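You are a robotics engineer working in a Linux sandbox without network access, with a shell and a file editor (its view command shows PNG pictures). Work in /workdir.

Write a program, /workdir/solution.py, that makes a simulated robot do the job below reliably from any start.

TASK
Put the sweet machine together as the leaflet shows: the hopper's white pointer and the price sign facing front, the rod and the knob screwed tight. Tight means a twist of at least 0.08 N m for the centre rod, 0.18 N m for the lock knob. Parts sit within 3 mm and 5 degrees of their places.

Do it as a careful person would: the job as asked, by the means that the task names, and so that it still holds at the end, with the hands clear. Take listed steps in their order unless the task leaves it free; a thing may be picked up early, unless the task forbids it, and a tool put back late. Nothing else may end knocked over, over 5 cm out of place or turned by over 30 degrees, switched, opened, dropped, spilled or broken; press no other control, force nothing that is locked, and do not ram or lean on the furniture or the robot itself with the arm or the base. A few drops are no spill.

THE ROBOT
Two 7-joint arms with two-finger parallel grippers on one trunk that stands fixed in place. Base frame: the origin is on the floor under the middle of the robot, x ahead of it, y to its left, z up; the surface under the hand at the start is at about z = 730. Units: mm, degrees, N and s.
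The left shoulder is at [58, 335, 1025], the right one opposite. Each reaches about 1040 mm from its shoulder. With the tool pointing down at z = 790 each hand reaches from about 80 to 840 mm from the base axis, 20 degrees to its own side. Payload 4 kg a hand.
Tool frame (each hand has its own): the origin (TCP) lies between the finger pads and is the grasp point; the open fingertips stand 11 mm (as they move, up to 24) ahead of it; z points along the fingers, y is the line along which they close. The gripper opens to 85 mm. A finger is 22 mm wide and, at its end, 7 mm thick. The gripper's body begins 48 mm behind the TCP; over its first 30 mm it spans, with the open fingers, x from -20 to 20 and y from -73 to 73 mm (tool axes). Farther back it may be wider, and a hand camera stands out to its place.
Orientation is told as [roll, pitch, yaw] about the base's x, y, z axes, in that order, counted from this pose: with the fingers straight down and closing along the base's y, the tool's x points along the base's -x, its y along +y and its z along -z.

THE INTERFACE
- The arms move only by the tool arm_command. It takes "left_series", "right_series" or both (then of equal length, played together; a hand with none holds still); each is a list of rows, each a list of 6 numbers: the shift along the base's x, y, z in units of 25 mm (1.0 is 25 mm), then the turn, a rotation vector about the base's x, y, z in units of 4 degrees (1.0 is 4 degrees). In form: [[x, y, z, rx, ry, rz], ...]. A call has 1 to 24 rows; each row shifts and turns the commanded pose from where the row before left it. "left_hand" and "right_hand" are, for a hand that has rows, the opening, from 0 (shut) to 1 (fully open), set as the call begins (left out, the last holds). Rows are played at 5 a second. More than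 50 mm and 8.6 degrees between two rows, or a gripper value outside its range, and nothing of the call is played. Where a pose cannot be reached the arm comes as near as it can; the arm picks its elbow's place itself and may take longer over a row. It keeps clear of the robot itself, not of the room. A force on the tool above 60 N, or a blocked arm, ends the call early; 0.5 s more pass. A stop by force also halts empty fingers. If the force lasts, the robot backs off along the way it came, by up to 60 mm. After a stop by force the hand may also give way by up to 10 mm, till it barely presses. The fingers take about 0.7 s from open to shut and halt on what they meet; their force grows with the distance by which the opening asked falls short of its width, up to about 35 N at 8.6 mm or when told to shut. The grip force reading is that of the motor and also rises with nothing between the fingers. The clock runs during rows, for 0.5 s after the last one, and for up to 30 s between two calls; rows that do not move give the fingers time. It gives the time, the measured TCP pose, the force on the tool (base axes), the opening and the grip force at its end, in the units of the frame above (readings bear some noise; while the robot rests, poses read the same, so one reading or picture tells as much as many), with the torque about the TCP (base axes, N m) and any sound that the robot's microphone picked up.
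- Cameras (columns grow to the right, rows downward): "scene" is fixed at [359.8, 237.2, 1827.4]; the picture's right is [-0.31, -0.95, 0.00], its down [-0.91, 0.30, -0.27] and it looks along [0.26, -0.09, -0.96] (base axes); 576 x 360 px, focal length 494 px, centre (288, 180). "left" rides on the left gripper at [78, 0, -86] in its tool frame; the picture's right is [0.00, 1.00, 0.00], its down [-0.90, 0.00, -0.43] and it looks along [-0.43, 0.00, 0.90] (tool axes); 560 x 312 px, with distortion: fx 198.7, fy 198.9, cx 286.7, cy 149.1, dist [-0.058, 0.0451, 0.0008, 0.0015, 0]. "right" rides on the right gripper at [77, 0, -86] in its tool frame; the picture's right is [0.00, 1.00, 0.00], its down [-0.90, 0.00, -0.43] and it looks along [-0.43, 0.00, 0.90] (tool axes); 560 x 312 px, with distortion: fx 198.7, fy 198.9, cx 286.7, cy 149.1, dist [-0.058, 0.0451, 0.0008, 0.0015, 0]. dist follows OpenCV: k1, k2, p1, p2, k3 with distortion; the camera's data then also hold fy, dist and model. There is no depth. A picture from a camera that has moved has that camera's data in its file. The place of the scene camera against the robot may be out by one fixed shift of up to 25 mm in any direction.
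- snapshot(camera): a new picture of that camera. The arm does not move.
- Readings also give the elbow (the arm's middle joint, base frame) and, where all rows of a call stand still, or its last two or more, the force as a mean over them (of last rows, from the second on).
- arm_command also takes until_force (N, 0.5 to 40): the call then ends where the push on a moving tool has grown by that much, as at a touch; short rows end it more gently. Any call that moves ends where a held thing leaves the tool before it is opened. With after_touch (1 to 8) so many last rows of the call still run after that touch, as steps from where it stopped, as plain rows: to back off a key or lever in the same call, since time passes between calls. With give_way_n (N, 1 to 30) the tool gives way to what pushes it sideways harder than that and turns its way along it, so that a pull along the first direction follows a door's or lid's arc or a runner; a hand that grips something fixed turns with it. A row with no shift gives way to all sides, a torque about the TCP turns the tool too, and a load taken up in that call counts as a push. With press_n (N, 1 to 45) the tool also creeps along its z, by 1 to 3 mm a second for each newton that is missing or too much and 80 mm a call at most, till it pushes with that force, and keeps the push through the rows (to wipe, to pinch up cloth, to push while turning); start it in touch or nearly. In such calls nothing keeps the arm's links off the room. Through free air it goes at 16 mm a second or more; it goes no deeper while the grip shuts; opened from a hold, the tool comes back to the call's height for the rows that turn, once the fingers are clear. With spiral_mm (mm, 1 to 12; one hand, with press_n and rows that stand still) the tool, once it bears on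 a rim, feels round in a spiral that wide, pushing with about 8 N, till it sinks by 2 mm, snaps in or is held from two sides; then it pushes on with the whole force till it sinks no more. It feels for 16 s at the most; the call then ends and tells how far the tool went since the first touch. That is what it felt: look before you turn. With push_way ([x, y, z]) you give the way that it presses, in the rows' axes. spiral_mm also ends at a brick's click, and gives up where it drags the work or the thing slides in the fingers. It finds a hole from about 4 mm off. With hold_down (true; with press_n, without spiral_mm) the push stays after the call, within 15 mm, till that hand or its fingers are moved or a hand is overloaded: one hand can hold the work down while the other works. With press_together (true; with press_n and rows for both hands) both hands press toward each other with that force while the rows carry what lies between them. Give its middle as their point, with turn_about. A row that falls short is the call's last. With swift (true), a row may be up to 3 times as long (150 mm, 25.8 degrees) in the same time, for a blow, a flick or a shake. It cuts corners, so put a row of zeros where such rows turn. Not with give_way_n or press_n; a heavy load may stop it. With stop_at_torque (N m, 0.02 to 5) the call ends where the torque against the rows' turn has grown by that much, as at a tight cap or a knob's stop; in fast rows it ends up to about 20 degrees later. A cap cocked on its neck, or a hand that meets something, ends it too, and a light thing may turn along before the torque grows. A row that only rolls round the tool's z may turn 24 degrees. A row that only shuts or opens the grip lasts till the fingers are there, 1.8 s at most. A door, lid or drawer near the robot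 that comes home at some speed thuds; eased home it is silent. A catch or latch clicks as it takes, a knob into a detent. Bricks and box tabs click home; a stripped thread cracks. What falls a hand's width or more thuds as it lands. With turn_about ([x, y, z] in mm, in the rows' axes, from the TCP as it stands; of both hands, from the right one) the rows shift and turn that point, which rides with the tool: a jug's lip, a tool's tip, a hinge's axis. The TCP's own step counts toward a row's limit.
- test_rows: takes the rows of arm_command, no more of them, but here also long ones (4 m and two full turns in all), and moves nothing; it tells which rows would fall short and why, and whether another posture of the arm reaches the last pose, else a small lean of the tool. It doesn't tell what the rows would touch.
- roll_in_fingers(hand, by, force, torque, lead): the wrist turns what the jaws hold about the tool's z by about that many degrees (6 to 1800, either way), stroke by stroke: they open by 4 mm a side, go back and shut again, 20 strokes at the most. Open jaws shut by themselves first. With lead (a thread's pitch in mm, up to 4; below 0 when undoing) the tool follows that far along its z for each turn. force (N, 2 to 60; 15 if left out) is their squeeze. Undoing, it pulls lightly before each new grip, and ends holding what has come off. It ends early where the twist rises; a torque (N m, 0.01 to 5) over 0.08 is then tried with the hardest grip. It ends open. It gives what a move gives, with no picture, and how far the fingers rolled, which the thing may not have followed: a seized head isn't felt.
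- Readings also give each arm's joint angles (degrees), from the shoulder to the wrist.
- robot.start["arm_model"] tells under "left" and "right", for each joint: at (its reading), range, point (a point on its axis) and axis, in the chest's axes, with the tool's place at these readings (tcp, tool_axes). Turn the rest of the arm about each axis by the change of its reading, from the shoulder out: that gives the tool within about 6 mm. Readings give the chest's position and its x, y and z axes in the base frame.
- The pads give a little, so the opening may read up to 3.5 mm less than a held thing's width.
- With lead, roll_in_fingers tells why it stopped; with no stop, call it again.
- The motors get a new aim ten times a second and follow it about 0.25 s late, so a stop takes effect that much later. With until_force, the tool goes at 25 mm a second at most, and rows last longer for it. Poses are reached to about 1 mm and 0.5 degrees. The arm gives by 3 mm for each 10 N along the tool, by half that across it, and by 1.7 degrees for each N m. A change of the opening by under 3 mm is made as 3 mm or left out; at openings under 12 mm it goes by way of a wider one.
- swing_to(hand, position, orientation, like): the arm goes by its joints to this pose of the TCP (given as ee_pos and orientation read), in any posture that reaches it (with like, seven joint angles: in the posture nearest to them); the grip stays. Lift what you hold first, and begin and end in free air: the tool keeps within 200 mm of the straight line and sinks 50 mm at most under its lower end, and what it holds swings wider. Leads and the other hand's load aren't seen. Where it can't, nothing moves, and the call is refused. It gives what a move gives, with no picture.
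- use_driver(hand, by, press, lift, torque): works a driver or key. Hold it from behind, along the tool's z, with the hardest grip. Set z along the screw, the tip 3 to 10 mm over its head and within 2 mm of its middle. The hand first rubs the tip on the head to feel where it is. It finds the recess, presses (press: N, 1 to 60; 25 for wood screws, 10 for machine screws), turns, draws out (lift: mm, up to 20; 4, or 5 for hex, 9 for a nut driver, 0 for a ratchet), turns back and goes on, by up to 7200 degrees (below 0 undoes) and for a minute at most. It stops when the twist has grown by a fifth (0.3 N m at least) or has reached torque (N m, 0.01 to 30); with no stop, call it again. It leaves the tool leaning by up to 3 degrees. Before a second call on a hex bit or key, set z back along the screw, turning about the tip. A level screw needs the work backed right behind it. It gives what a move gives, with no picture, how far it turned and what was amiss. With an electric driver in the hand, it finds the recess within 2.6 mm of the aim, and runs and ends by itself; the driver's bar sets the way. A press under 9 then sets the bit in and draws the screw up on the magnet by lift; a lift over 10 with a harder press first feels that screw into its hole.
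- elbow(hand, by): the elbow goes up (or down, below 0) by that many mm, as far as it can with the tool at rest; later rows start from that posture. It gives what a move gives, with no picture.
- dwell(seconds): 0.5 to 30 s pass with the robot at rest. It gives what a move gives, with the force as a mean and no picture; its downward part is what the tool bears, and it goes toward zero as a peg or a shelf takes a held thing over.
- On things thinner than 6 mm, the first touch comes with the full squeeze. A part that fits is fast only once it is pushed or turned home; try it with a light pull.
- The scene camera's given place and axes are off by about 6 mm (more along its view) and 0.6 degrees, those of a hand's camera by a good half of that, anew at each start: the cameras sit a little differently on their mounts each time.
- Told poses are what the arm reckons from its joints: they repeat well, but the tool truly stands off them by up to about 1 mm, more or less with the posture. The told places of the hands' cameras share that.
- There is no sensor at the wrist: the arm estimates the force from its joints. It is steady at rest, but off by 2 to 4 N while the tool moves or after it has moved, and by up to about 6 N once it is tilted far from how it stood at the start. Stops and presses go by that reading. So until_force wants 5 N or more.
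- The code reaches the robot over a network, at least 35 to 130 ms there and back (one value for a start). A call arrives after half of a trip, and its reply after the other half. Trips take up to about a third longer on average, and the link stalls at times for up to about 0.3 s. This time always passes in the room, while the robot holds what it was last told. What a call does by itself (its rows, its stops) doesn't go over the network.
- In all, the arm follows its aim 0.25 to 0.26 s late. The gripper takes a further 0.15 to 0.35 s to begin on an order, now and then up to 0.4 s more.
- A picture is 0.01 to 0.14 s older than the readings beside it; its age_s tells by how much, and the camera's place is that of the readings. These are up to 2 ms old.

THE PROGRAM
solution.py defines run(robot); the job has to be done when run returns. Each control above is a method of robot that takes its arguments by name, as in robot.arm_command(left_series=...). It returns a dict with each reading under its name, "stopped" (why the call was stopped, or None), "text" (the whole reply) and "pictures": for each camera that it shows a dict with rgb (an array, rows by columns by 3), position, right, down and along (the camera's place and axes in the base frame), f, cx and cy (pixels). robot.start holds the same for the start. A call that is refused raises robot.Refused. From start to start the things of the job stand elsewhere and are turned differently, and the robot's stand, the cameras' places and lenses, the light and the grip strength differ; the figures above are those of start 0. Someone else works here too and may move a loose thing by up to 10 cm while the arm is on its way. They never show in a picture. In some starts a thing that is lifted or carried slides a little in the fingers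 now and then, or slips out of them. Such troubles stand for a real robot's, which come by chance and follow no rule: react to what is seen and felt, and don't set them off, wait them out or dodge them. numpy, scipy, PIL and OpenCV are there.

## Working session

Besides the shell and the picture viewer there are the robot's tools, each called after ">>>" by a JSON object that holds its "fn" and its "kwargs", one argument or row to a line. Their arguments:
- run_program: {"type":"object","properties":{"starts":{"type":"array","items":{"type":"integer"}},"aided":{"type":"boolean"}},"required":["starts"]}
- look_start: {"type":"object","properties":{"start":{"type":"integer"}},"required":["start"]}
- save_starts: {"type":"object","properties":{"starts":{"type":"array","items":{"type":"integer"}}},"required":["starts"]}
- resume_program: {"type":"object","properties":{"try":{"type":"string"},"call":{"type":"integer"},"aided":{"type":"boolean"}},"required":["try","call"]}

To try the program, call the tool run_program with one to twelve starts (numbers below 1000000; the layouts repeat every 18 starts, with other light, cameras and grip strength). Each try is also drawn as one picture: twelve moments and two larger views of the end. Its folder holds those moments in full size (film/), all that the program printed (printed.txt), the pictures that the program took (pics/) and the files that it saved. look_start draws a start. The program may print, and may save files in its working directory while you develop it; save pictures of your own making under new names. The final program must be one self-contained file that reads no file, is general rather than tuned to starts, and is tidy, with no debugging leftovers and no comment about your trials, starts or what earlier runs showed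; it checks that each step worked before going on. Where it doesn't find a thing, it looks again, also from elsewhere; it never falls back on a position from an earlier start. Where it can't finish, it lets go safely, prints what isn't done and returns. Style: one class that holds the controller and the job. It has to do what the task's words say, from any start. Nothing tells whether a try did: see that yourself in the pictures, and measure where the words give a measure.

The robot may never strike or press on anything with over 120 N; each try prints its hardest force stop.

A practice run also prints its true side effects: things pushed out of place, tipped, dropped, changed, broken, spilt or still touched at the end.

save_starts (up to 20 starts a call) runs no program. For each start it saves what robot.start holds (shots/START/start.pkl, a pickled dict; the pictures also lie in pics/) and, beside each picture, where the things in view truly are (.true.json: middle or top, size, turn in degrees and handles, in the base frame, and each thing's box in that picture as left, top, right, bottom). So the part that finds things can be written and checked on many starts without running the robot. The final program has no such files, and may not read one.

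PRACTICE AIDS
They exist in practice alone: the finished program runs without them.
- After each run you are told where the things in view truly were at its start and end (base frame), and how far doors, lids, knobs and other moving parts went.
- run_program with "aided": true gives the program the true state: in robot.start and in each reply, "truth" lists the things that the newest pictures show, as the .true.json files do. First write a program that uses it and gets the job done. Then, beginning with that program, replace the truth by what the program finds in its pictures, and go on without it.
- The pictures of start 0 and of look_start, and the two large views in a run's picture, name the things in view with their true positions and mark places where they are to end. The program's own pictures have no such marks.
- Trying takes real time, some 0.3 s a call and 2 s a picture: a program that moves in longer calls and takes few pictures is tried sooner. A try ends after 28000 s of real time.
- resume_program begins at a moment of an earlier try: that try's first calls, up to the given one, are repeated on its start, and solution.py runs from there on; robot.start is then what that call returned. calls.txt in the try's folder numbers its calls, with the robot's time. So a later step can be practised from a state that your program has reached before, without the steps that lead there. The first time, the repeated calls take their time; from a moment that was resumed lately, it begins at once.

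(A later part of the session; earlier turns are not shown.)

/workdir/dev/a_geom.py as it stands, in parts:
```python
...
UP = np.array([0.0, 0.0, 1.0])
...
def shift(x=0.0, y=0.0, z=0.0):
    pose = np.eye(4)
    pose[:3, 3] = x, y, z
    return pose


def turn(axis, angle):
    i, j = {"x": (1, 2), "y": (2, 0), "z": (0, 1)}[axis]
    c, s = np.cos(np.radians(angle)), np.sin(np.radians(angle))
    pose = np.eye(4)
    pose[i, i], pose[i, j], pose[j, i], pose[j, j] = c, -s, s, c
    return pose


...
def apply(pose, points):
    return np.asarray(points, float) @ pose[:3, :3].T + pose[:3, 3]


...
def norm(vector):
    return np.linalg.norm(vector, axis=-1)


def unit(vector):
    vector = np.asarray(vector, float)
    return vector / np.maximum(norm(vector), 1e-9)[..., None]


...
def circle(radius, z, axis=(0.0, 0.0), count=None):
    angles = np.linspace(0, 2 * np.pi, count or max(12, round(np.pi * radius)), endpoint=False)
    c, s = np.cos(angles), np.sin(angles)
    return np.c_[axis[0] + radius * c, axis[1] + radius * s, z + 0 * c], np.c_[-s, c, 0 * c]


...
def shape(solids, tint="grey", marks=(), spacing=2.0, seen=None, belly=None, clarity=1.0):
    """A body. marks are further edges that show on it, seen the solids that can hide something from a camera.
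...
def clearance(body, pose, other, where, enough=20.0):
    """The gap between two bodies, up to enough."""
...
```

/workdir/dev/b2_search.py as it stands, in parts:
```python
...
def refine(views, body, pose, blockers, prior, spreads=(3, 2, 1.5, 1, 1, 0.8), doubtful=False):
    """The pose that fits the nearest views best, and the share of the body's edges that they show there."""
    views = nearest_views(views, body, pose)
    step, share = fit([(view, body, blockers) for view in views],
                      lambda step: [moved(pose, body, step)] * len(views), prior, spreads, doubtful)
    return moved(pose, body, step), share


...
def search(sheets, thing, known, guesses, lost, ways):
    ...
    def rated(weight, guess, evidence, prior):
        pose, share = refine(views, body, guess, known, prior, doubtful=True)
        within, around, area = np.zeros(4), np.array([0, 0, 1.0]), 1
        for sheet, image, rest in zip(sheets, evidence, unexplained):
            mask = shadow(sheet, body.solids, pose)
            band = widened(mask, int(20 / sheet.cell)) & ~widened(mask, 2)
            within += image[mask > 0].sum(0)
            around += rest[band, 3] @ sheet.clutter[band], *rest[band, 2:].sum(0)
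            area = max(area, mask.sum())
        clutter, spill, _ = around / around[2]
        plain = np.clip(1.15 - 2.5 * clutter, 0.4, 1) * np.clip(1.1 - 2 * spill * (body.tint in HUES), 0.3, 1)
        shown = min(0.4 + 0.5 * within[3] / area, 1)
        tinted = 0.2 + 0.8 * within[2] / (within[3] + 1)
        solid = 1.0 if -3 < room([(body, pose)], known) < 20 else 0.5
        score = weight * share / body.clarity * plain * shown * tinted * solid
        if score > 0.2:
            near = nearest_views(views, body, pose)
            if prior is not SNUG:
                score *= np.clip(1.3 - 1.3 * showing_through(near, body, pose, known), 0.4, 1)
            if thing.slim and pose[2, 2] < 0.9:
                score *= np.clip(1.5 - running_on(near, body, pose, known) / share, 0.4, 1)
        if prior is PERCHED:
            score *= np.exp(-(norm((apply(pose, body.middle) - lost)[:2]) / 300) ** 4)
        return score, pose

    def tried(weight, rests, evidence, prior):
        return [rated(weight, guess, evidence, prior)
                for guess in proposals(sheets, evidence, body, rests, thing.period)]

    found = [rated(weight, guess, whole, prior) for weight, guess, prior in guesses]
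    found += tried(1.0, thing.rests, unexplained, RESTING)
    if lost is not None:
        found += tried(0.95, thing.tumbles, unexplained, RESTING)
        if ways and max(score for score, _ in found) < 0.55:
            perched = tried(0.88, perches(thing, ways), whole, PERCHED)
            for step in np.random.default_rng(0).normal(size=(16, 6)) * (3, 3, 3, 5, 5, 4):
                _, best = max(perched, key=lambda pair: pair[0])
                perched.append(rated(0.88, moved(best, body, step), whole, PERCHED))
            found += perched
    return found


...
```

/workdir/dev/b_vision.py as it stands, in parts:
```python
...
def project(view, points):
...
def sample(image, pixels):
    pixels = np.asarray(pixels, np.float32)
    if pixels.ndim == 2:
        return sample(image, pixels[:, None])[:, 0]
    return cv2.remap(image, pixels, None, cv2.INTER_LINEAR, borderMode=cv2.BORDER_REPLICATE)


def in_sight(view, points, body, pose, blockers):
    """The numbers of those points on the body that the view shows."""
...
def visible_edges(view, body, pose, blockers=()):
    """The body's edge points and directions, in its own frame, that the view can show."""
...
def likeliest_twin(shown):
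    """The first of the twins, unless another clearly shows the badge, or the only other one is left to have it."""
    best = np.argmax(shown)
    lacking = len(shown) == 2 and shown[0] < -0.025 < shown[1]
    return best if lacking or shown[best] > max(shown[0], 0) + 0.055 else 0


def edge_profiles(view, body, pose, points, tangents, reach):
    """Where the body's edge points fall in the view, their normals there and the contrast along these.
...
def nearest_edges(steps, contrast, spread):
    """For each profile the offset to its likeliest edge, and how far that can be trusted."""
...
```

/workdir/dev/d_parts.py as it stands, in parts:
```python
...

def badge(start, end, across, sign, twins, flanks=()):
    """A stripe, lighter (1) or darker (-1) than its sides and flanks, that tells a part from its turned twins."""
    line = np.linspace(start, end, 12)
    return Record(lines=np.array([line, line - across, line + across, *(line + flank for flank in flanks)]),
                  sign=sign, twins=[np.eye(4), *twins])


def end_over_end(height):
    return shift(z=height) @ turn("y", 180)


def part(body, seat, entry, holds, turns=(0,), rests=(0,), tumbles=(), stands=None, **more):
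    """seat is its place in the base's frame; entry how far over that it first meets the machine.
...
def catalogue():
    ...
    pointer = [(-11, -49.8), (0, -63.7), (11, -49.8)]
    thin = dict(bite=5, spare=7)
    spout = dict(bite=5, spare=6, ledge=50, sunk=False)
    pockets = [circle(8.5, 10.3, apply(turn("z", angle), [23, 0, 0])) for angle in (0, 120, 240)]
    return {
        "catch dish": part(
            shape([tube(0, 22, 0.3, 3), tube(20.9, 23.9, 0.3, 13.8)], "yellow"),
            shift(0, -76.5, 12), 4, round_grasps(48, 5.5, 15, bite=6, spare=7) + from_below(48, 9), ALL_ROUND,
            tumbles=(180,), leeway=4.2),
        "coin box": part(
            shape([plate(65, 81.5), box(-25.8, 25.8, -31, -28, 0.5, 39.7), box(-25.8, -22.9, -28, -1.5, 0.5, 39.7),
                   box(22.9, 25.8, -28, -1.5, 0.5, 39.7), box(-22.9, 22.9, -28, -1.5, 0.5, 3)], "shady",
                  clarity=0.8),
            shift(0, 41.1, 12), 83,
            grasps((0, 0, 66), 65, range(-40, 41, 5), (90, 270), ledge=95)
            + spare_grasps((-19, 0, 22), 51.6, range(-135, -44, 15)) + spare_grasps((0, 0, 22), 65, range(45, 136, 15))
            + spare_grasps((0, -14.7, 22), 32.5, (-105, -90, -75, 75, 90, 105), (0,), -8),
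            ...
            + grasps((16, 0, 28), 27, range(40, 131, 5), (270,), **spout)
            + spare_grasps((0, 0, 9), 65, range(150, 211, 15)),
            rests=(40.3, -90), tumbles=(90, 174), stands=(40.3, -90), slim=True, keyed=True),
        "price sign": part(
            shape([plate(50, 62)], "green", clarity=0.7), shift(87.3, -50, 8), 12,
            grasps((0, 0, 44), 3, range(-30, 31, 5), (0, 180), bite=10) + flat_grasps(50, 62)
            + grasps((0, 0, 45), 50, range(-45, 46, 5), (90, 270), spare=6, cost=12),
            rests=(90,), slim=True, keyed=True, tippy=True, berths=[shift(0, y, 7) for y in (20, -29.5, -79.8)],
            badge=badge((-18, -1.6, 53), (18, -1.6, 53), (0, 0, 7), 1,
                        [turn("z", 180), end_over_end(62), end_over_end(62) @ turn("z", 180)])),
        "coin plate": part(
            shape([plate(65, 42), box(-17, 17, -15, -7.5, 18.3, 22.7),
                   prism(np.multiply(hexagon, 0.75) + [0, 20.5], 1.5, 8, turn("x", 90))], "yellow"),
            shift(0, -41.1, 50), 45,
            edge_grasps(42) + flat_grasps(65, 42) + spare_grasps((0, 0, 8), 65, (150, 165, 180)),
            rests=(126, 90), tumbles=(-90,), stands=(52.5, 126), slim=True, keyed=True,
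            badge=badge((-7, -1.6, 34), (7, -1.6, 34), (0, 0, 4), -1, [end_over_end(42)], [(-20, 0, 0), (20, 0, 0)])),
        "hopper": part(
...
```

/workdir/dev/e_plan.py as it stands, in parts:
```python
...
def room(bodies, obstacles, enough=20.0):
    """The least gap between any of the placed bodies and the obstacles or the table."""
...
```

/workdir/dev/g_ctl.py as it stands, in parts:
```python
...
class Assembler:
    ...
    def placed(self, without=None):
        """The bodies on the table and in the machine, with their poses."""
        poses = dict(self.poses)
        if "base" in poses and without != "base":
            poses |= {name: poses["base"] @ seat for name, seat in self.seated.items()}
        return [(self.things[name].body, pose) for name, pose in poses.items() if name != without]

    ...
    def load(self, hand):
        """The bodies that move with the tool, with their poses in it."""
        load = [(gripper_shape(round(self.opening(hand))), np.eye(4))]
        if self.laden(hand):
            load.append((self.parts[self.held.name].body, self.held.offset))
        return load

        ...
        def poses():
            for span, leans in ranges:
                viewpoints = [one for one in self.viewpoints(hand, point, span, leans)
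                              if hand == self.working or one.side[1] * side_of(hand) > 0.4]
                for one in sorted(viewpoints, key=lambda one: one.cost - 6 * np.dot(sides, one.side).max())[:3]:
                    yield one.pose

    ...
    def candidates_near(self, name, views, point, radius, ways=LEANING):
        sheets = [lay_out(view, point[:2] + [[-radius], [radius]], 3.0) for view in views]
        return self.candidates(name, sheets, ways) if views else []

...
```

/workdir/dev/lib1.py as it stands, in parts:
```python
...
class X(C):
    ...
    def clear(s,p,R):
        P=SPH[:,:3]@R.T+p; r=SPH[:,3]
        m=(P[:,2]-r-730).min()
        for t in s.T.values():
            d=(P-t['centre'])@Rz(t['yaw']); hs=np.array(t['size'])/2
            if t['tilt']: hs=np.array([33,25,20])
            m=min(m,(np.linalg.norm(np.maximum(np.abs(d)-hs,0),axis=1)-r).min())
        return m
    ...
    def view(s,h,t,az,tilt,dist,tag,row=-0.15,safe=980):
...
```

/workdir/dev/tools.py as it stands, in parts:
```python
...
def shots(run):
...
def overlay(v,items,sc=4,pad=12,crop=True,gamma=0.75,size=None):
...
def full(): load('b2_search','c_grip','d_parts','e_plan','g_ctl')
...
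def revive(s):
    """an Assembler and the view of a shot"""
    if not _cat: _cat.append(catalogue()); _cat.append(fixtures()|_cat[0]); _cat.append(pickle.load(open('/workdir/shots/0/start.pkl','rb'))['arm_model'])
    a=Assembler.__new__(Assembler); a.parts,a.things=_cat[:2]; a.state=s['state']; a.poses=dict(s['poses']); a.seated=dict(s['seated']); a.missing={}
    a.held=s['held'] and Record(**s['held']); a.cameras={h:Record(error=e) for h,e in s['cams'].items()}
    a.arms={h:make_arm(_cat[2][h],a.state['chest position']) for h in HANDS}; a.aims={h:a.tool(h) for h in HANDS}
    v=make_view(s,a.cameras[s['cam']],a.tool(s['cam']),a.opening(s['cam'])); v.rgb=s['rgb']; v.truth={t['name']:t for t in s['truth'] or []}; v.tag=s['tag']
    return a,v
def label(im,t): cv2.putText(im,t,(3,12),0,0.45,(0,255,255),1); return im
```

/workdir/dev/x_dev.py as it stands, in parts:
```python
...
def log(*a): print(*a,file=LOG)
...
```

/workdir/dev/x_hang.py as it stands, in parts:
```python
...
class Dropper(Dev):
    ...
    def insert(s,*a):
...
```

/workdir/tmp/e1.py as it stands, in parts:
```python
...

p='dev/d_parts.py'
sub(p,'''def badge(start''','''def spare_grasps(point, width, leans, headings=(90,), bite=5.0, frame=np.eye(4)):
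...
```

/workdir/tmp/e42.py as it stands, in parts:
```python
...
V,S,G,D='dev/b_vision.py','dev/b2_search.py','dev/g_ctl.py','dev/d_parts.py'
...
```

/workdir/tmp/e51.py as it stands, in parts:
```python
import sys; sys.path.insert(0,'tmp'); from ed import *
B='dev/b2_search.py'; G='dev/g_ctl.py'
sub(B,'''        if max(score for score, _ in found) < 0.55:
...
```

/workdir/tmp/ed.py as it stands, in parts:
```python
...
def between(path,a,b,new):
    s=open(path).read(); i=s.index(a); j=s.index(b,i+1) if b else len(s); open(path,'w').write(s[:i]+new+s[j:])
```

```bash
cd /workdir && cat tmp/g.sh tmp/l.sh; for r in 20001 20008; do grep -v "^   #\|refine\|MACHINE\|badge" runs/034_start$r/log.txt | awk '/INJECT catch/,/CHECK catch/' | grep -v "PIC" | cut -c1-190; done
```

```text
#!/bin/bash
# g.sh RUN name [exclude]
grep -E "$2|TROUBLE|NOPLAN" runs/$1/log.txt | grep -v -E "^   #|CONFIRM<|${3:-ZZZ}" | sed -E "s/, /,/g; s/<run_path>.Trouble//; s/$2//; s/ dyaw -?0//; s/ tilt [01]\/0//; s/ F \[.*//" | awk '/PIC/{printf "%s%s ",$2,substr($3,1,1); next}{print}' | cut -c1-${W:-200}
#!/bin/bash
# usage: l.sh run from-pattern nlines [all]
f=runs/$1/log.txt; n=$(grep -n -m1 -E "$2" $f | cut -d: -f1)
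if [ -z "$4" ]; then tail -n +$n $f | grep -v "^   #" | grep -v -E "refine|badge|CONFIRM" ; else tail -n +$n $f; fi | head -$3 | sed -E 's/, /,/g; s/ dyaw -?0//; s/ tilt [01]\/0//; s/<run_path>.Trouble//' | cut -c1-${W:-200}
INJECT catch dish 22 33
TROUBLE <run_path>.Trouble: DROP
  CAND catch dish [(0.62, [608, -34, 737], 180), (0.49, [608, -34, 737], 0), (0.29, [605, -28, 737], 0), (0.26, [605, -26, 737], 180)]
DECIDE catch dish True err [-0.7, 0.4, -8.9] dyaw -0 tilt 180/26
PLAN catch dish right  w 48 call 130
  CONFIRM<  catch dish err [-0.7, 0.4, -8.9] dyaw -0 tilt 180/26
  CONFIRM catch dish err [-1.1, -0.2, -8.9] dyaw -0 tilt 180/26
  CONFIRM<  catch dish err [-1.1, -0.2, -8.9] dyaw -0 tilt 180/26
  CONFIRM catch dish err [-0.9, -0.1, -8.7] dyaw -0 tilt 180/26
PLAN catch dish left HANDOVER w 48 call 143
  REVIEW [-1.4, -0.2, 1.4, -0.8, 21.6, 0.2] err [3.4, 7.1, -4.9] dyaw -0 tilt 110/68
  CONFIRM<  catch dish err [3.4, 7.1, -4.9] dyaw -0 tilt 110/68
  CONFIRM catch dish err [4.8, 7.5, 0.1] dyaw 0 tilt 105/68
  CONFIRM<  catch dish err [4.8, 7.5, 0.1] dyaw 0 tilt 105/68
  CONFIRM catch dish err [1.6, 1.2, 0.1] dyaw 0 tilt 106/68
  MEASURE catch dish 0.40 step [-1.1, 0.3, 1.0, 0.0, 1.4, -0.0] err [-1.1, 0.3, 1.3] dyaw 0 tilt 1/174 | seen off [0.2, -0.0, 18.6, -1.4, -0.4, 15.1] TRUE off [1.1, 0.9, 17.0] yaw -19 tilt 1
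  LOWER catch dish left 3.0 tried [-0.1, -0.1, 3.0, 0.2, 0.2, 15.1] F [1.0, -1.6, 1.8]
  MEASURE catch dish 0.38 step [0.8, -0.2, 0.8, -0.4, 0.3, 0.1] err [-1.8, 0.5, -0.3] dyaw 0 tilt 1/177 | seen off [0.2, -1.5, 2.1, -0.2, 0.5, 15.2] TRUE off [1.1, 0.9, 1.9] yaw -19 tilt 177
  MEASURE catch dish 0.46 step [-0.1, 0.2, -0.3, -0.2, 0.2, 0.0] err [-0.1, 0.7, -0.7] dyaw 0 tilt 0/180 | seen off [-0.3, 0.8, -0.2, -0.2, 0.2, 14.9] TRUE off [1.1, 0.9, -0.1] yaw -19 tilt 
CHECK catch dish True TRUE off [1.1, 0.9, -0.1] yaw -19 tilt 180
INJECT catch dish 17 31
TROUBLE <run_path>.Trouble: DROP
  CAND catch dish [(0.58, [571, 64, 737], 180), (0.49, [571, 64, 737], 0), (0.27, [568, 71, 736], 0), (0.2, [567, 73, 737], 180)]
DECIDE catch dish True err [-0.5, 1.7, -8.8] dyaw -0 tilt 180/25
PLAN catch dish left  w 48 call 157
  CONFIRM<  catch dish err [-0.5, 1.7, -8.8] dyaw -0 tilt 180/25
  CONFIRM catch dish err [-0.9, 0.1, -8.8] dyaw -0 tilt 180/25
  CONFIRM<  catch dish err [-0.9, 0.1, -8.8] dyaw -0 tilt 180/25
  CONFIRM catch dish err [-0.9, 0.1, -8.7] dyaw -0 tilt 180/25
PLAN catch dish right HANDOVER w 48 call 168
  REVIEW [-0.5, 0.2, -1.8, -0.5, 7.5, 0.0] err [0.4, -6.2, -0.6] dyaw 0 tilt 98/84
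  CONFIRM<  catch dish err [0.4, -6.2, -1.6] dyaw 0 tilt 98/84
  CONFIRM catch dish err [0.2, -5.0, 0.9] dyaw 0 tilt 94/84
  CONFIRM<  catch dish err [0.2, -4.0, 0.9] dyaw 0 tilt 94/84
  CONFIRM catch dish err [-0.4, -2.1, 0.6] dyaw 0 tilt 91/84
  MEASURE catch dish 0.44 step [-0.1, -0.4, 1.2, 0.2, 0.8, -0.0] err [-0.8, -0.7, 0.6] dyaw -0 tilt 1/174 | seen off [0.7, -1.3, 17.9, -0.9, -0.0, 0.0] TRUE off [1.0, 0.3, 17.0] yaw -19 tilt
  LOWER catch dish left 3.4 tried [-0.3, 0.6, 3.4, 0.2, 0.1, 0.1] F [1.3, -0.1, 0.2]
  MEASURE catch dish 0.44 step [0.4, -0.5, -0.1, 0.5, 0.8, -0.0] err [-1.6, -1.5, 1.0] dyaw -0 tilt 1/175 | seen off [0.4, -0.4, 3.3, -0.8, -0.4, 0.1] TRUE off [-0.2, 2.2, 1.9] yaw -19 tilt 
  MEASURE catch dish 0.51 step [-0.2, 0.6, -0.5, -0.3, 0.2, -0.0] err [-0.5, -1.1, -0.8] dyaw -0 tilt 0/180 | seen off [-0.1, 1.4, -0.7, -0.3, 0.2, 0.1] TRUE off [-0.2, 2.2, -0.1] yaw -19 ti
CHECK catch dish True TRUE off [-0.2, 2.2, -0.1] yaw -19 tilt 180
```

```bash
cd /workdir && export OMP_NUM_THREADS=1; awk '/INJECT catch/,/CHECK catch/' runs/034_start20001/log.txt | grep PIC | cut -c1-60 | tr '\n' ';'; cat > tmp/bw.py <<'E'
"""big crops round the true place of a thing: bw.py RUN name ids radius [size]"""
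import sys; sys.path.insert(0,'dev'); import tools; tools.full(); from tools import *
ims=[]; S=shots(sys.argv[1]); R=float(sys.argv[4]); name=sys.argv[2]; c=None; Z=int(sys.argv[5]) if len(sys.argv)>5 else 260
ids=eval(sys.argv[3])
for i in ids:
    a,v=revive(S[i])
    for j in list(range(i,len(S)))+list(range(i,0,-1)):
        t={t['name']:t for t in S[j]['truth'] or []}.get(name)
        if t: c=np.array(t['centre']); break
    p=project(v,c); r=int(v.focal[0]*R/norm(c-v.told[:3,3]))+2
    im=cv2.getRectSubPix(np.uint8(255*(v.rgb[:,:,::-1]/255)**0.8),(2*r,2*r),tuple(map(float,p)))
    ims.append(label(cv2.resize(im,(Z,Z),interpolation=cv2.INTER_CUBIC),f"{i}"))
while len(ims)%4: ims.append(ims[0]*0)
cv2.imwrite('tmp/o.png',np.vstack([np.hstack(ims[k:k+4]) for k in range(0,len(ims),4)]))
E
python tmp/bw.py 034_start20001 "catch dish" "(22,23,24,25,26,31,33,34)" 45
```

```text
  PIC 31 right look_round<relocate<next_step catch dish;  PIC 32 right look_round<relocate<next_step catch dish;  PIC 33 right look_round<relocate<next_step catch dish;  PIC 34 right take catch dish;  PIC 35 right take catch dish;  PIC 36 right review_grip<take catch dish;  PIC 37 left take catch dish;  PIC 38 left take catch dish;  PIC 39 left look_aside<measure_held<insert<put_in catch di;  PIC 40 left measure_held<insert<put_in catch dish;  PIC 41 left measure_held<insert<put_in catch dish;  PIC 42 left check<put_in catch dish;  PIC 43 left look_from<check<put_in catch dish;
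```

View /workdir/tmp/o.png

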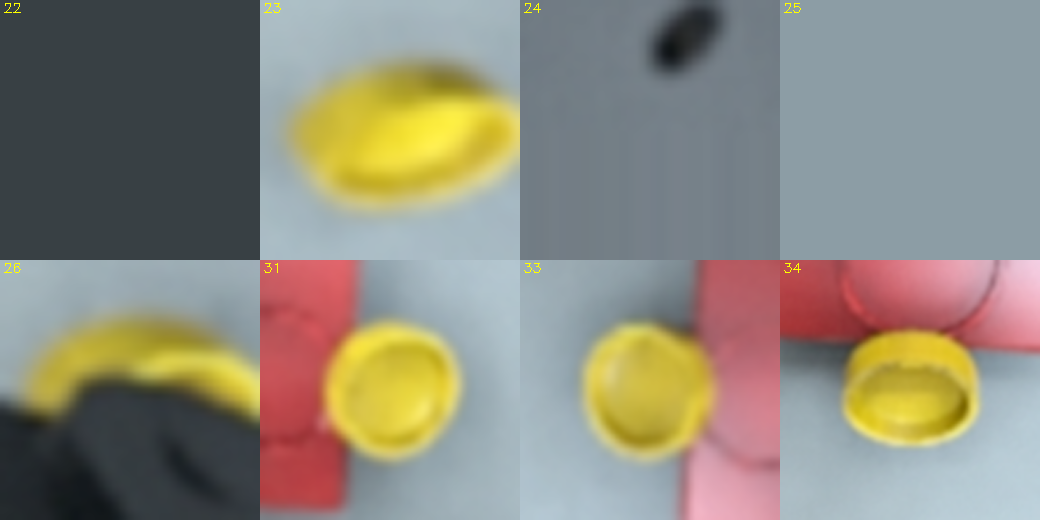

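```bash
cd /workdir && sed -n '/^def in_sight/,/^def fit(/p' dev/b_vision.py; sed -n '/^def shape(/,/^def clearance/p' dev/a_geom.py; ls runs/*/shots00.pkl | cut -d/ -f2 | tr '\n' ' '
```

```text
def in_sight(view, points, body, pose, blockers):
    """The numbers of those points on the body that the view shows."""
    keep = np.flatnonzero(in_frame(view, project(view, points)))
    covers = [(body, pose, -0.15), (view.gripper, view.tool, 1.5)] + [(other, where, 0.3) for other, where in blockers]
    for other, where, margin in covers:
        if len(keep):
            keep = keep[~hidden(other, where, points[keep], eye_of(view)[:3, 3], margin)]
    return keep


def visible_edges(view, body, pose, blockers=()):
    """The body's edge points and directions, in its own frame, that the view can show."""
    eye = apply(inverse(pose), eye_of(view)[:3, 3])
    points, tangents = joined([(body.points, body.tangents), contours_of(body, eye)])
    keep = np.flatnonzero(np.abs((unit(points - eye) * tangents).sum(1)) < 0.96)
    keep = keep[in_sight(view, apply(pose, points[keep]), body, pose, blockers)]
    return points[keep], tangents[keep]


def badge_shown(views, part, pose, blockers):
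    """Above 0 if the part's badge stands out from all beside it at this pose; below 0 if an upright part lacks it."""
    lines, lacking = apply(pose, part.badge.lines), -0.08 * (abs(pose[2, 2]) > 0.95)
    total, weight = 0.0, 0.3
    for view in views:
        sights = [in_sight(view, line, part.body, pose, blockers) for line in lines]
        shown = functools.reduce(np.intersect1d, sights[:3])
        if len(shown) < 4:
            continue
        sights[:3] = [shown] * 3
        pixels = [project(view, line[sight]) for line, sight in zip(lines, sights) if len(sight) >= 4]
        along, across = unit(pixels[0][-1] - pixels[0][0]), (pixels[2] - pixels[1]).mean(0)
        ridges = []
        for nudge in (-0.2, -0.1, 0, 0.1, 0.2):
            light = np.array([sample(view.smooth, line + nudge * across)[:, 0].mean() + 5 for line in pixels])
            ridges.append((part.badge.sign * np.log(light[0] / light[1:])).min())
        trust = np.clip((abs(across @ (along[::-1] * [1, -1])) - 2) / 4, 0, 1) * len(shown) / lines.shape[1]
        total, weight = total + trust * np.clip(max(ridges) - 0.08, lacking, 0.2), weight + trust
    return total / weight


def likeliest_twin(shown):
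    """The first of the twins, unless another clearly shows the badge, or the only other one is left to have it."""
    best = np.argmax(shown)
    lacking = len(shown) == 2 and shown[0] < -0.025 < shown[1]
    return best if lacking or shown[best] > max(shown[0], 0) + 0.055 else 0


def edge_profiles(view, body, pose, points, tangents, reach):
    """Where the body's edge points fall in the view, their normals there and the contrast along these.

    The green sign is looked for by its colour alone, since its print has edges too.
    """
    pixels = project(view, apply(pose, points))
    along = project(view, apply(pose, points + tangents * 0.5)) - pixels
    length, along = np.minimum(norm(along), 1.0), unit(along)
    normals = along[:, ::-1] * [1, -1]
    steps = np.arange(-reach - 0.5, reach + 0.51, 0.5)
    lines = pixels[:, None] + steps[:, None] * normals[:, None]
    image = view.green if body.tint == "green" else view.smooth
    colours = sum(sample(image, lines + side * along[:, None]) for side in (-1, 0, 1)) / 3
    contrast = norm(colours[:, 2:] - colours[:, :-2]) * 8 / np.sqrt(colours.mean((1, 2)) + 4)[:, None]
    return pixels, normals, steps[1:-1], contrast / (view.grain + 0.5), length


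def nearest_edges(steps, contrast, spread):
    """For each profile the offset to its likeliest edge, and how far that can be trusted."""
    left, middle, right = contrast[:, :-2], contrast[:, 1:-1], contrast[:, 2:]
    peak = (middle > left) & (middle >= right)
    offsets = steps[1:-1] + 0.25 * (right - left) / np.where(peak, 2 * middle - left - right, np.inf)
    strength = np.clip((middle - 0.9) / 3, 0, 1) * (middle / (contrast.max(1, keepdims=True) + 1e-6)) ** 0.7
    chance = peak * strength * np.exp(-0.5 * (offsets / spread) ** 2)
    total = chance.sum(1)
    return (chance * offsets).sum(1) / (total + 1e-9), np.minimum(total, 1.0)


def edges_met(view, body, pose, blockers):
    """How much of the body's edges the view shows at this pose, and how much it could."""
    points, tangents = visible_edges(view, body, pose, blockers)
    if not len(points):
        return 0.0, 0.0
    _, _, steps, contrast, length = edge_profiles(view, body, pose, points, tangents, 2)
    return nearest_edges(steps, contrast, 0.8)[1] @ length, length.sum()


def fit(sightings, place, prior, spreads, doubtful=False):
def shape(solids, tint="grey", marks=(), spacing=2.0, seen=None, belly=None, clarity=1.0):
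    """A body. marks are further edges that show on it, seen the solids that can hide something from a camera.

    belly is the centre and the radii of an ellipsoid that gives the body's contour; clarity tells how well
    its edges stand out.
    """
    corners = np.vstack([solid.corners for solid in solids])
    points, tangents = joined([edges_of(solids, spacing), *marks])
    low, high = corners.min(0), corners.max(0)
    return Record(solids=solids, seen=seen or solids, tint=tint, points=points, tangents=tangents, belly=belly,
                  clarity=clarity, corners=corners, low=low, high=high, middle=(low + high) / 2)


def clearance(body, pose, other, where, enough=20.0):
021_start10000 021_start11009 021_start11014 021_start12001 021_start12008 021_start13010 023_start20 023_start21 023_start22 023_start23 023_start24 023_start25 024_start22 024_start23 024_start26 024_start27 024_start28 024_start38 025_start26 025_start28 025_start29 025_start30 025_start31 025_start32 026_start31 027_start33 027_start34 027_start35 027_start36 027_start37 027_start39 028_start37 029_start40 029_start41 029_start42 029_start43 029_start44 029_start52 030_start45 030_start46 030_start47 030_start48 030_start49 030_start50 031_start45 032_start46 033_start51 033_start53 033_start54 033_start55 033_start56 033_start57 034_start20001 034_start20008 034_start21002 034_start21009 034_start22003 034_start22010 
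```

```bash
cd /workdir && export OMP_NUM_THREADS=1; cat > tmp/dish.py <<'E'
import sys,glob; sys.path.insert(0,'dev'); import tools; tools.full(); from tools import *
out=[]
for f in sorted(glob.glob('runs/*/shots00.pkl')):
    run=f.split('/')[1]
    try: S=shots(run)
    except Exception as e: continue
    for i,s in enumerate(S):
        if 'catch dish' not in s['tag']: continue
        t={t['name']:t for t in s['truth'] or []}.get('catch dish')
        if t and s['tag'].split('<')[0].split()[0] in('take','check','look_from','look_round'): out.append((run,i,s))
pickle.dump(out[:len(out)//2],open('/tmp/dish0.pkl','wb')); pickle.dump(out[len(out)//2:],open('/tmp/dish1.pkl','wb'))
print(len(out))
import collections
print(collections.Counter((r,{t['name']:t for t in s['truth']}['catch dish']['tilt']) for r,i,s in out if {t['name']:t for t in s['truth']}['catch dish']['tilt']>120))
E
python tmp/dish.py; cat > tmp/dish2.py <<'E'
import sys,glob; sys.path.insert(0,'dev'); import tools; tools.full(); from tools import *
R=[]
for k in (0,1):
  for run,i,s in pickle.load(open(f'/tmp/dish{k}.pkl','rb')):
    a,v=revive(s); t=v.truth['catch dish']; body=a.parts['catch dish'].body
    if 3<t['tilt']<177 or a.held: continue
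    pose=shift(*t['centre'])@shift(*-body.middle); bl=a.placed('catch dish')
    pose,sh=refine([v],body,pose,bl,(1.5,1.5,.5,.5,.5,1))
    pts,tan=visible_edges(v,body,pose,bl); row=[]
    for sel in ((norm(pts[:,:2])<21.5)&(pts[:,2]>10),(norm(pts[:,:2])<21.5)&(pts[:,2]<5)):
        if sel.sum()<3: row+=[0,0]; continue
        _,_,steps,c,l=edge_profiles(v,body,pose,pts[sel],tan[sel],2); row+=[nearest_edges(steps,c,0.8)[1]@l/l.sum(),l.sum()]
    R.append((run,i,s['tag'].split('<')[0].split()[0],t['tilt']>90,norm(v.told[:3,3]-t['centre']),sh,*row))
pickle.dump(R,open('tmp/dishR.pkl','wb'))
for tag in('look_round','take','check','look_from'):
  for up in(False,True):
    A=np.array([r[4:] for r in R if r[2]==tag and r[3]==up])
    if len(A): print(tag,up,len(A),*np.percentile(A,[0,5,50,100],axis=0)[:,[0,1,2,4,5]])
E
python tmp/dish2.py
```

```text
310
Counter({('034_start20001', 180): 2, ('034_start20008', 180): 2})
look_round False 78 [237.41   0.     0.     0.     0.  ] [238.5   0.    0.    0.    0. ] [329.75   0.7    0.61   0.     0.  ] [759.6    0.85   0.96   0.     0.  ]
take False 100 [132.48   0.63   0.62   0.     0.  ] [150.92   0.73   0.67   0.     0.  ] [199.27   0.83   0.83   0.     0.  ] [203.14   0.94   0.98   0.     0.  ]
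check False 42 [159.74   0.     0.     0.     0.  ] [161.6    0.73   0.79   0.     0.  ] [164.86   0.84   0.92   0.     0.  ] [759.58   0.9    0.97   0.     0.  ]
check True 2 [163.18   0.45   0.     0.     0.  ] [163.21   0.45   0.     0.     0.  ] [163.53   0.46   0.     0.     0.  ] [163.88   0.48   0.     0.     0.  ]
look_from False 43 [237.4    0.5    0.46   0.     0.  ] [237.86   0.57   0.59   0.     0.  ] [239.54   0.67   0.66   0.     0.  ] [283.86   0.77   0.85   0.     0.  ]
look_from True 2 [239.71   0.47   0.01   0.     0.  ] [239.72   0.47   0.01   0.     0.  ] [239.76   0.51   0.01   0.     0.  ] [239.8    0.54   0.02   0.     0.  ]
```

```bash
cd /workdir && export OMP_NUM_THREADS=1; cat > tmp/e52.py <<'E'
import sys; sys.path.insert(0,'tmp'); from ed import *
B='dev/b2_search.py'; G='dev/g_ctl.py'; V='dev/b_vision.py'; D='dev/d_parts.py'
between(V,"def badge_shown(","def likeliest_twin(",'''def stripe_shown(lines, sign, view, body, pose, blockers):
    """How much the first line stands out, lighter (1) or darker (-1), from all the others; and the view's weight."""
    lines = apply(pose, lines)
    sights = [in_sight(view, line, body, pose, blockers) for line in lines]
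    shown = functools.reduce(np.intersect1d, sights[:3])
    if len(shown) < 4:
        return 0.0, 0.0
    sights[:3] = [shown] * 3
    pixels = [project(view, line[sight]) for line, sight in zip(lines, sights) if len(sight) >= 4]
    along, across = unit(pixels[0][-1] - pixels[0][0]), (pixels[2] - pixels[1]).mean(0)
    ridges = []
    for nudge in (-0.2, -0.1, 0, 0.1, 0.2):
        light = np.array([sample(view.smooth, line + nudge * across)[:, 0].mean() + 5 for line in pixels])
        ridges.append((sign * np.log(light[0] / light[1:])).min())
    width = abs(across @ (along[::-1] * [1, -1]))
    return max(ridges) - 0.08, np.clip((width - 2) / 4, 0, 1) * len(shown) / lines.shape[1]


def rim_shown(points, tangents, view, body, pose, blockers):
    """How much more of a rim the view shows than it would by chance; and the view's weight."""
    shown = in_sight(view, apply(pose, points), body, pose, blockers)
    if len(shown) < 4:
        return 0.0, 0.0
    _, _, steps, contrast, length = edge_profiles(view, body, pose, points[shown], tangents[shown], 2)
    weight = np.clip(10 * length.mean() - 2, 0, 1) * len(shown) / len(points)
    return nearest_edges(steps, contrast, 0.8)[1].mean() - 0.22, weight


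def badge_shown(views, part, pose, blockers):
    """Above 0 if the views show the part's badge at this pose; below 0 if an upright part lacks it."""
    marks, weights = np.reshape([part.badge.shown(view, part.body, pose, blockers) for view in views], (-1, 2)).T
    return np.clip(marks, -0.08 * (abs(pose[2, 2]) > 0.95), 0.2) @ weights / (weights.sum() + 0.3)


''')
between(D,"def badge(","def end_over_end(",'''def stripe(start, end, across, sign, twins, flanks=()):
    """A badge, which tells a part from its turned twins: a line, lighter (1) or darker (-1) than what is beside it."""
    line = np.linspace(start, end, 12)
    lines = np.array([line, line - across, line + across, *(line + flank for flank in flanks)])
    return Record(shown=functools.partial(stripe_shown, lines, sign), twins=[np.eye(4), *twins])


def rim(radius, height):
    """The badge of a cup: the inner edge of its rim."""
    return Record(shown=functools.partial(rim_shown, *circle(radius, height)), twins=[np.eye(4), end_over_end(height)])


''')
sub(D,"badge=badge(","badge=stripe(",0)
sub(D,"                        [turn(\"z\", 180), end_over_end(62)","                         [turn(\"z\", 180), end_over_end(62)")
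sub(D,"tumbles=(180,), leeway=4.2),","tumbles=(180,), leeway=4.2, badge=rim(20.9, 14)),")
sub(B,'''        if ways and max(score for score, _ in found) < 0.55:
''','''        score, best = max(found, key=lambda pair: pair[0])
        hemmed = any(clearance(body, best, other, pose, 12.0) < 12 for other, pose in known)
        if ways and score < (0.75 if hemmed else 0.55):
''')
E
python tmp/e52.py; cat > tmp/dish3.py <<'E'
import sys,glob; sys.path.insert(0,'dev'); import tools; tools.full(); from tools import *
R=[]
for k in (0,1):
  for run,i,s in pickle.load(open(f'/tmp/dish{k}.pkl','rb')):
    a,v=revive(s); t=v.truth['catch dish']; P=a.parts['catch dish']; body=P.body
    if 3<t['tilt']<177 or a.held: continue
    pose=shift(*t['centre'])@shift(*-body.middle); bl=a.placed('catch dish')
    pose,sh=refine([v],body,pose,bl,(1.5,1.5,.5,.5,.5,1))
    m,w=P.badge.shown(v,body,pose,bl); m2,w2=P.badge.shown(v,body,pose@P.badge.twins[1],bl)
    if w>0: R.append((s['tag'].split('<')[0].split()[0],t['tilt']>90,norm(v.told[:3,3]-t['centre']),m,w,w2))
for tag in('look_round','take','check','look_from'):
  for up in(False,True):
    A=np.array([r[2:] for r in R if r[0]==tag and r[1]==up])
    if len(A): print(tag,up,len(A),*np.percentile(A,[0,5,50,100],axis=0))
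E
python tmp/dish3.py; cat > tmp/rl.py <<'E'
"""relocate search again: rl.py RUN name ids [ways]"""
import sys,re,time; sys.path.insert(0,'dev'); import tools; tools.full()
src=open('dev/b2_search.py').read().replace("        return score, pose\n","        TERMS.append((score,np.int32(apply(pose,body.middle)),round(float(np.degrees(np.arccos(np.clip(pose[2,2],-1,1))))),np.array([weight,share,plain,shown,tinted,solid,room([(body,pose)],known)])))\n        return score, pose\n")
tools.TERMS=[]; exec(src,tools.__dict__); from tools import *
run,name=sys.argv[1:3]; S=shots(run); rows=[]
for ids in eval(sys.argv[3]):
    a=revive(S[ids[-1]])[0]; a.ghosts=[]; V=[revive(S[i])[1] for i in ids]; a.poses.pop(name,None)
    t=[v.truth[name] for v in V if name in v.truth][0]; c=np.array(t['centre']); P=a.parts[name]
    a.missing[name]=shift(*c+[20,20,60]-P.body.middle); TERMS.clear(); t0=time.time()
    if len(sys.argv)>4:
        level=max(P.seat[2,3],95); f=a.candidates_near(name,V,apply(a.poses['base'],level*UP),100+level,hanging(level) if 'hanging' in dir(tools) else list(itertools.product((0,12,26,40,54),level+np.arange(-36,28,9))))
    else: f=a.candidates_near(name,V,c,190)
    print(ids,round(time.time()-t0),'true',c,t['tilt']); seen=[]
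    for t in sorted(TERMS,key=lambda t:-t[0]):
        if len(seen)<4 and all(norm(t[1]-u[1])>4 or abs(t[2]-u[2])>8 for u in seen): seen.append(t); print('  ',round(t[0],2),*t[1:])
    rows.append(np.hstack([cv2.resize(overlay(v,[(P.body,f[0][1],a.placed(name))],size=300,pad=20),(300,300)) for v in V[:3]]))
cv2.imwrite('tmp/o.png',np.vstack(rows))
E
python tmp/rl.py 034_start20001 "catch dish" "[(31,32,33)]"; tmp/g.sh 034_start21009 stirrer | tail -32; tmp/g.sh 034_start20008 "catch dish" | sed -n 8,11p
```

```text
look_round False 72 [237.41  -0.12   0.45   0.  ] [238.41   0.23   0.61   0.  ] [319.06   0.42   0.9    0.  ] [381.61   0.73   1.     0.  ]
take False 100 [132.48   0.39   0.2    0.  ] [150.92   0.44   1.     0.  ] [199.27   0.6    1.     0.  ] [203.14   0.76   1.     0.  ]
check False 41 [159.74   0.39   1.     0.  ] [161.56   0.57   1.     0.  ] [164.85   0.68   1.     0.  ] [166.72   0.73   1.     0.  ]
check True 2 [163.18  -0.22   1.     0.  ] [163.21  -0.22   1.     0.  ] [163.53  -0.21   1.     0.  ] [163.88  -0.21   1.     0.  ]
look_from False 43 [237.4    0.24   0.77   0.  ] [237.86   0.36   1.     0.  ] [239.54   0.44   1.     0.  ] [283.86   0.63   1.     0.  ]
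look_from True 2 [239.71  -0.21   1.     0.  ] [239.72  -0.21   1.     0.  ] [239.76  -0.2    1.     0.  ] [239.8   -0.19   1.     0.  ]
(31, 32, 33) 7 true [609. -35. 746.] 26
   0.62 [608 -34 737] 180 [ 0.95  0.65  1.    1.    1.    1.   -0.92]
   0.6 [607 -34 742] 170 [ 0.88  0.68  1.    1.    1.    1.   -1.85]
   0.49 [608 -34 737] 0 [ 1.    0.49  1.    1.    1.    1.   -0.84]
   0.38 [606 -30 737] 0 [ 1.    0.4   1.    1.    0.97  1.   -0.93]
INJECT  25 16
TROUBLE : DROP
60r 61r 62r   CAND  [(0.62,[700,94,737],180),(0.62,[700,94,737],180),(0.49,[700,98,737],0),(0.48,[700,98,737],0)]
DECIDE  True err [1.7,-0.7,-0.2] tilt 180/180
PLAN  right  w 65.6 call 335
63r   CONFIRM  err [1.6,-0.9,-0.2] tilt 180/180
64r   CONFIRM  err [1.5,-0.9,-0.3] tilt 180/180
TROUBLE : the fingers miss it
65r 66r 67r   CAND  [(0.64,[712,94,737],180),(0.64,[712,94,737],180),(0.53,[713,95,737],0),(0.52,[713,95,737],0)]
DECIDE  True err [13.6,-0.3,-0.3] tilt 180/180
NOPLAN  1
TROUBLE : there is no way to go on with it
68r 69r 70r   CAND  [(0.54,[712,94,737],180),(0.51,[712,94,737],180),(0.51,[712,94,737],180),(0.47,[713,96,737],0)]
71r 72r 73r   CAND  [(0.59,[712,94,737],180),(0.56,[712,95,737],0),(0.51,[712,95,737],0),(0.45,[712,94,737],180)]
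DECIDE  True err [13.5,-0.2,-0.1] tilt 180/180
NOPLAN  2
TROUBLE : there is no way to go on with it
74l 75l 76l   CAND  [(0.56,[711,94,737],0),(0.54,[711,94,737],0),(0.36,[710,93,737],180),(0.36,[710,93,737],180)]
DECIDE  True err [12.3,-0.6,-0.1] dyaw 1 tilt 0/180
PLAN  right  w 22 call 414
77r   CONFIRM  err [10.6,-0.4,-0.0] tilt 0/180
78r   CONFIRM  err [10.2,-1.1,0.2] tilt 0/180
TROUBLE : the fingers miss it
79r 80r 81r   CAND  [(0.38,[710,94,738],0),(0.38,[710,94,737],0),(0.37,[711,95,737],0),(0.33,[710,93,737],180)]
82r 83r 84r   CAND  [(0.58,[710,93,746],4),(0.46,[710,93,737],0),(0.46,[710,93,738],0),(0.44,[710,94,737],0)]
DECIDE  True err [1.5,-0.3,8.0] dyaw 1 tilt 4/180
PLAN  right  w 22 call 454
85r   CONFIRM  err [1.7,-0.5,7.5] tilt 2/180
86r   CONFIRM  err [1.7,-0.2,10.3] tilt 7/180
TROUBLE : the fingers miss it
FAILED  {'name': 'stirrer','centre': [709.0,94.0,738.0],'size': [66.0,66.0,16.0],'yaw': -6.0,'tilt': 180,'foot_top_z': [730.0,746.0]}
TROUBLE LookupError: too many troubles
DECIDE  True err [-0.5,0.3,0.1]
PLAN  left  w 48 call 124
37l   CONFIRM  err [-0.9,0.3,0.2]
38l   CONFIRM  err [-0.6,0.2,0.2]
```

```bash
cd /workdir && export OMP_NUM_THREADS=1; W=190 tmp/l.sh 034_start21009 "PIC 64" 16 all | grep "#" | sed 's/ q=.*\] / /'; W=190 tmp/l.sh 034_start21009 "PIC 78" 16 all | grep "#" | sed 's/ q=.*\] / /' | head -5; python tmp/bw.py 034_start21009 stirrer "(63,64,71,77)" 55; grep -h "PLAN stirrer" runs/*/log.txt | awk '{print $3,$4,$5,$6}' | sed 's/call.*//' | sort | uniq -c
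```

```text
   #343 t=643.9 r arm_c n=13 {'until_force': 8} -> [700.6,93.1,762.1] F[-0.7,-0.7,1.9] M[0.05,-0.08,0.07] o=78.3  
   #345 t=645.7 r arm_c n=1 {'until_force': 12} -> [700.4,94.8,761.1] F[-0.2,-1.4,1.5] M[0.19,-0.09,0.07] o=78.3  
   #347 t=647.7 r arm_c n=1 {'until_force': 12} -> [700.3,94.5,762.2] F[-0.4,-1.2,1.0] M[0.19,-0.11,0.07] o=78.3  
   #349 t=650.0 r arm_c n=1 {'right_hand': 0.62} -> [700.8,93.5,762.2] F[-0.8,-0.7,0.9] M[0.14,-0.21,0.02] o=53.1  
   #351 t=652.4 r arm_c n=1 {'right_hand': 0.79} -> [700.8,93.5,762.1] F[-0.8,-0.8,0.8] M[0.16,-0.22,0.03] o=67.3  
   #352 t=655.4 r arm_c n=12 {'until_force': 15} -> [684.7,94.7,819.1] F[-0.6,-1.2,-0.2] M[0.11,-0.25,-0.09] o=67.3  
   #353 t=657.8 r arm_c n=9  -> [665.2,79.3,979.3] F[-0.7,0.1,-0.4] M[0.04,-0.27,-0.1] o=67.3  
   #354 t=661.5 r arm_c n=15  -> [665.2,55.8,979.0] F[-0.4,-0.9,1.3] M[0.08,-0.1,0.06] o=67.3  
   #355 t=664.9 r arm_c n=14  -> [665.1,36.4,979.3] F[-0.9,0.0,0.2] M[0.01,-0.23,0.12] o=67.3  
   #356 t=666.1 r arm_c n=1 {'right_hand': 1.0} -> [665.1,36.6,979.3] F[-0.9,0.0,0.4] M[0.01,-0.23,0.12] o=85.3  
   #424 t=806.8 r arm_c n=1 {'until_force': 12} -> [700.1,87.0,786.4] F[-0.4,-0.5,0.4] M[-0.05,-0.08,0.0] o=36.5  
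   #426 t=811.1 r arm_c n=13 {'until_force': 8} -> [706.1,91.2,762.1] F[-1.4,-1.5,0.3] M[0.09,-0.27,0.08] o=36.5  
   #428 t=813.4 r arm_c n=1 {'right_hand': 0.11} -> [706.1,91.1,762.6] F[-1.2,-1.6,1.1] M[0.09,-0.24,0.07] o=27.5  
   #430 t=815.7 r arm_c n=1 {'right_hand': 0.49} -> [705.5,90.9,761.5] F[-0.9,-0.9,0.4] M[0.16,-0.25,0.1] o=41.5  
   #431 t=818.7 r arm_c n=12 {'until_force': 15} -> [693.4,81.6,819.8] F[-0.6,0.1,-1.4] M[0.14,-0.21,-0.11] o=41.5  
      1 1   
      1 2   
      4 left legs 1 drop
      7 left legs 1 w
      6 left w 22 
     11 right legs 1 drop
     27 right legs 1 w
     19 right w 22 
      1 right w 65.6 
```

View /workdir/tmp/o.png

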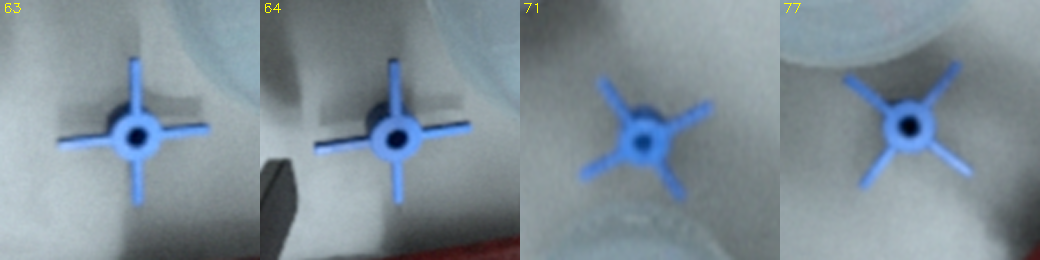

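```bash
cd /workdir && export OMP_NUM_THREADS=1; grep -c TOUCH runs/034_start21009/log.txt runs/034_start20008/log.txt; cat tmp/dg.py; python tmp/dg.py "034*"; tmp/g.sh 034_start20008 "coin box" | sed -n '/INJECT/,$p' | head -4;  python tmp/bw.py 034_start20008 "coin box" "(54,55,56,57)" 110
```

```text
runs/034_start21009/log.txt:1
runs/034_start20008/log.txt:0
import sys,glob,time; sys.path.insert(0,'dev'); import tools; tools.full(); from tools import *
P=catalogue()
for f in sorted(x for g in sys.argv[1:] for x in glob.glob(f'runs/{g}/noplan1.pkl')):
    try: d=pickle.load(open(f,'rb'))
    except Exception as e: print(f,e); continue
    if d['held'] or 'arms' not in d: continue
    a=Assembler.__new__(Assembler); a.parts=P; a.things=fixtures()|P; a.poses,a.seated,a.table,a.arms=d['poses'],d['seated'],d['table'],d['arms']; n=d['name']; t=time.time()
    r=plan_drag(a.arms,P[n].body,d['pose'],a.placed(n),a.inland); t=time.time()-t
    pl=lambda p: plan(a.arms,P[n],p,a.poses['base']@P[n].seat,a.free_spots(n,p[:2,3]),a.placed(n)) is not None
    print(f,n,np.int32(apply(d['pose'],P[n].body.middle)),'plan',pl(d['pose']),r and (r.hand,r.way,r.touch[:3,2],r.touch[2,3],'then',pl(shift(*r.way)@d['pose'])),round(t,1),flush=True)
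runs/034_start20008/noplan1.pkl coin box [778  82 758] plan False None 0.0
runs/034_start21009/noplan1.pkl stirrer [712  94 737] plan False ('left', array([-115.91,   31.06,    0.  ]), array([ 0.22,  0.13, -0.97]), np.float64(771.2386234572515), 'then', True) 3.7
INJECT  24 26
TROUBLE : DROP
54r 55r 56r   CAND  [(0.6,[778,82,758],90),(0.46,[778,82,758],90),(0.38,[763,80,758],90),(0.31,[778,95,758],90)]
DECIDE  True err [-0.7,-0.5,-0.1] tilt 90/90
```

View /workdir/tmp/o.png

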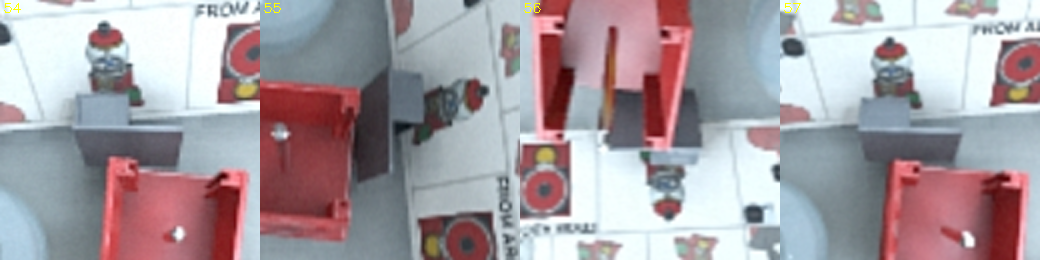

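```bash
cd /workdir && export OMP_NUM_THREADS=1; grep -B3 -A4 TOUCH runs/034_start21009/log.txt | sed 's/ q=.*\] / /; s/, /,/g' | cut -c1-200; cat dev/c_grip.py | sed -n 6,30p
```

```text
   #393 t=744.8 l arm_c n=12  -> [707.6,94.2,849.8] F[1.1,0.3,0.3] M[-0.06,0.07,0.01] o=0.0  
   #394 t=749.0 l arm_c n=18 {'until_force': 8} -> [708.4,94.5,779.6] F[0.6,0.5,0.6] M[-0.28,-0.05,-0.08] o=0.0  
   #395 t=752.5 l arm_c n=19 {'until_force': 6} -> [708.6,94.2,772.2] F[1.1,1.2,1.0] M[-0.34,0.05,-0.2] o=0.0 stopped in row 14 (left hand): the force on the tool changed by as muc 
  TOUCH 1.0
   #397 t=754.3 l arm_c n=1  -> [708.8,94.1,772.2] F[1.0,1.8,4.0] M[-0.33,0.11,-0.21] o=0.0  
   #398 t=757.9 l arm_c n=15 {'until_force': 18} -> [649.6,109.3,768.9] F[0.4,0.7,1.2] M[-0.2,-0.18,-0.16] o=0.0  
   #399 t=761.5 l arm_c n=15 {'until_force': 18} -> [590.7,124.5,769.8] F[1.1,0.4,1.5] M[-0.14,0.11,-0.15] o=0.0  
   #400 t=763.7 l arm_c n=8  -> [591.7,124.1,849.6] F[-0.1,-0.1,0.3] M[0.06,-0.12,-0.17] o=0.0  
SIGHT = unit([-0.31, 0.0, 0.95])
LIMB = shape([tube(0, 75, -30, 350)], spacing=15.0)


def fingertip(opening):
    """How far the fingertips stand ahead of the TCP."""
    return np.sqrt(57.5 ** 2 - (opening / 2 - 5.7) ** 2) - 33.0


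@functools.lru_cache(maxsize=None)
def gripper_shape(opening):
    half, tip = opening / 2, fingertip(opening)
    knuckle = np.array([62.0, -87.0]) + (1 - opening / 85) * np.array([-6.0, 23.5])
    solids = [box(-20, 20, -22, 22, -100, -60), box(-30, 30, -38, 38, -100, -74), tube(0, 47, -360, -92),
              box(20, 95, -22, 22, -112, -70), box(30, 92, -46, 46, -172, -140), box(-67, -30, -25, 25, -127, -83)]
    for side in (-1, 1):
        plane = np.array([[0, 0, side, 0], [side, 0, 0, 0], [0, 1, 0, 0], [0, 0, 0, 1.0]])
        solids += [
            prism([(half, tip), (half + 7.5, tip), (half + 8.5, tip - 38), (half, tip - 38)], -11, 11, plane),
            prism([(half + 1, tip - 37), (half + 14, tip - 34), (half + 32, tip - 47), (half + 32, tip - 57),
                   (half + 1, tip - 51)], -14, 14, plane),
            prism([(half + 32, tip - 49), (half + 19, tip - 53), knuckle + [-30, -6], knuckle + [7, -5],
                   knuckle + [7, 3]], -14, 14, plane),
            prism([(half + 1, tip - 41), (half + 14, tip - 43), (21, -80), (6, -75)], -20, 20, plane)]
    return shape(solids, spacing=5.0, seen=solids[:2] + solids[6:])
```

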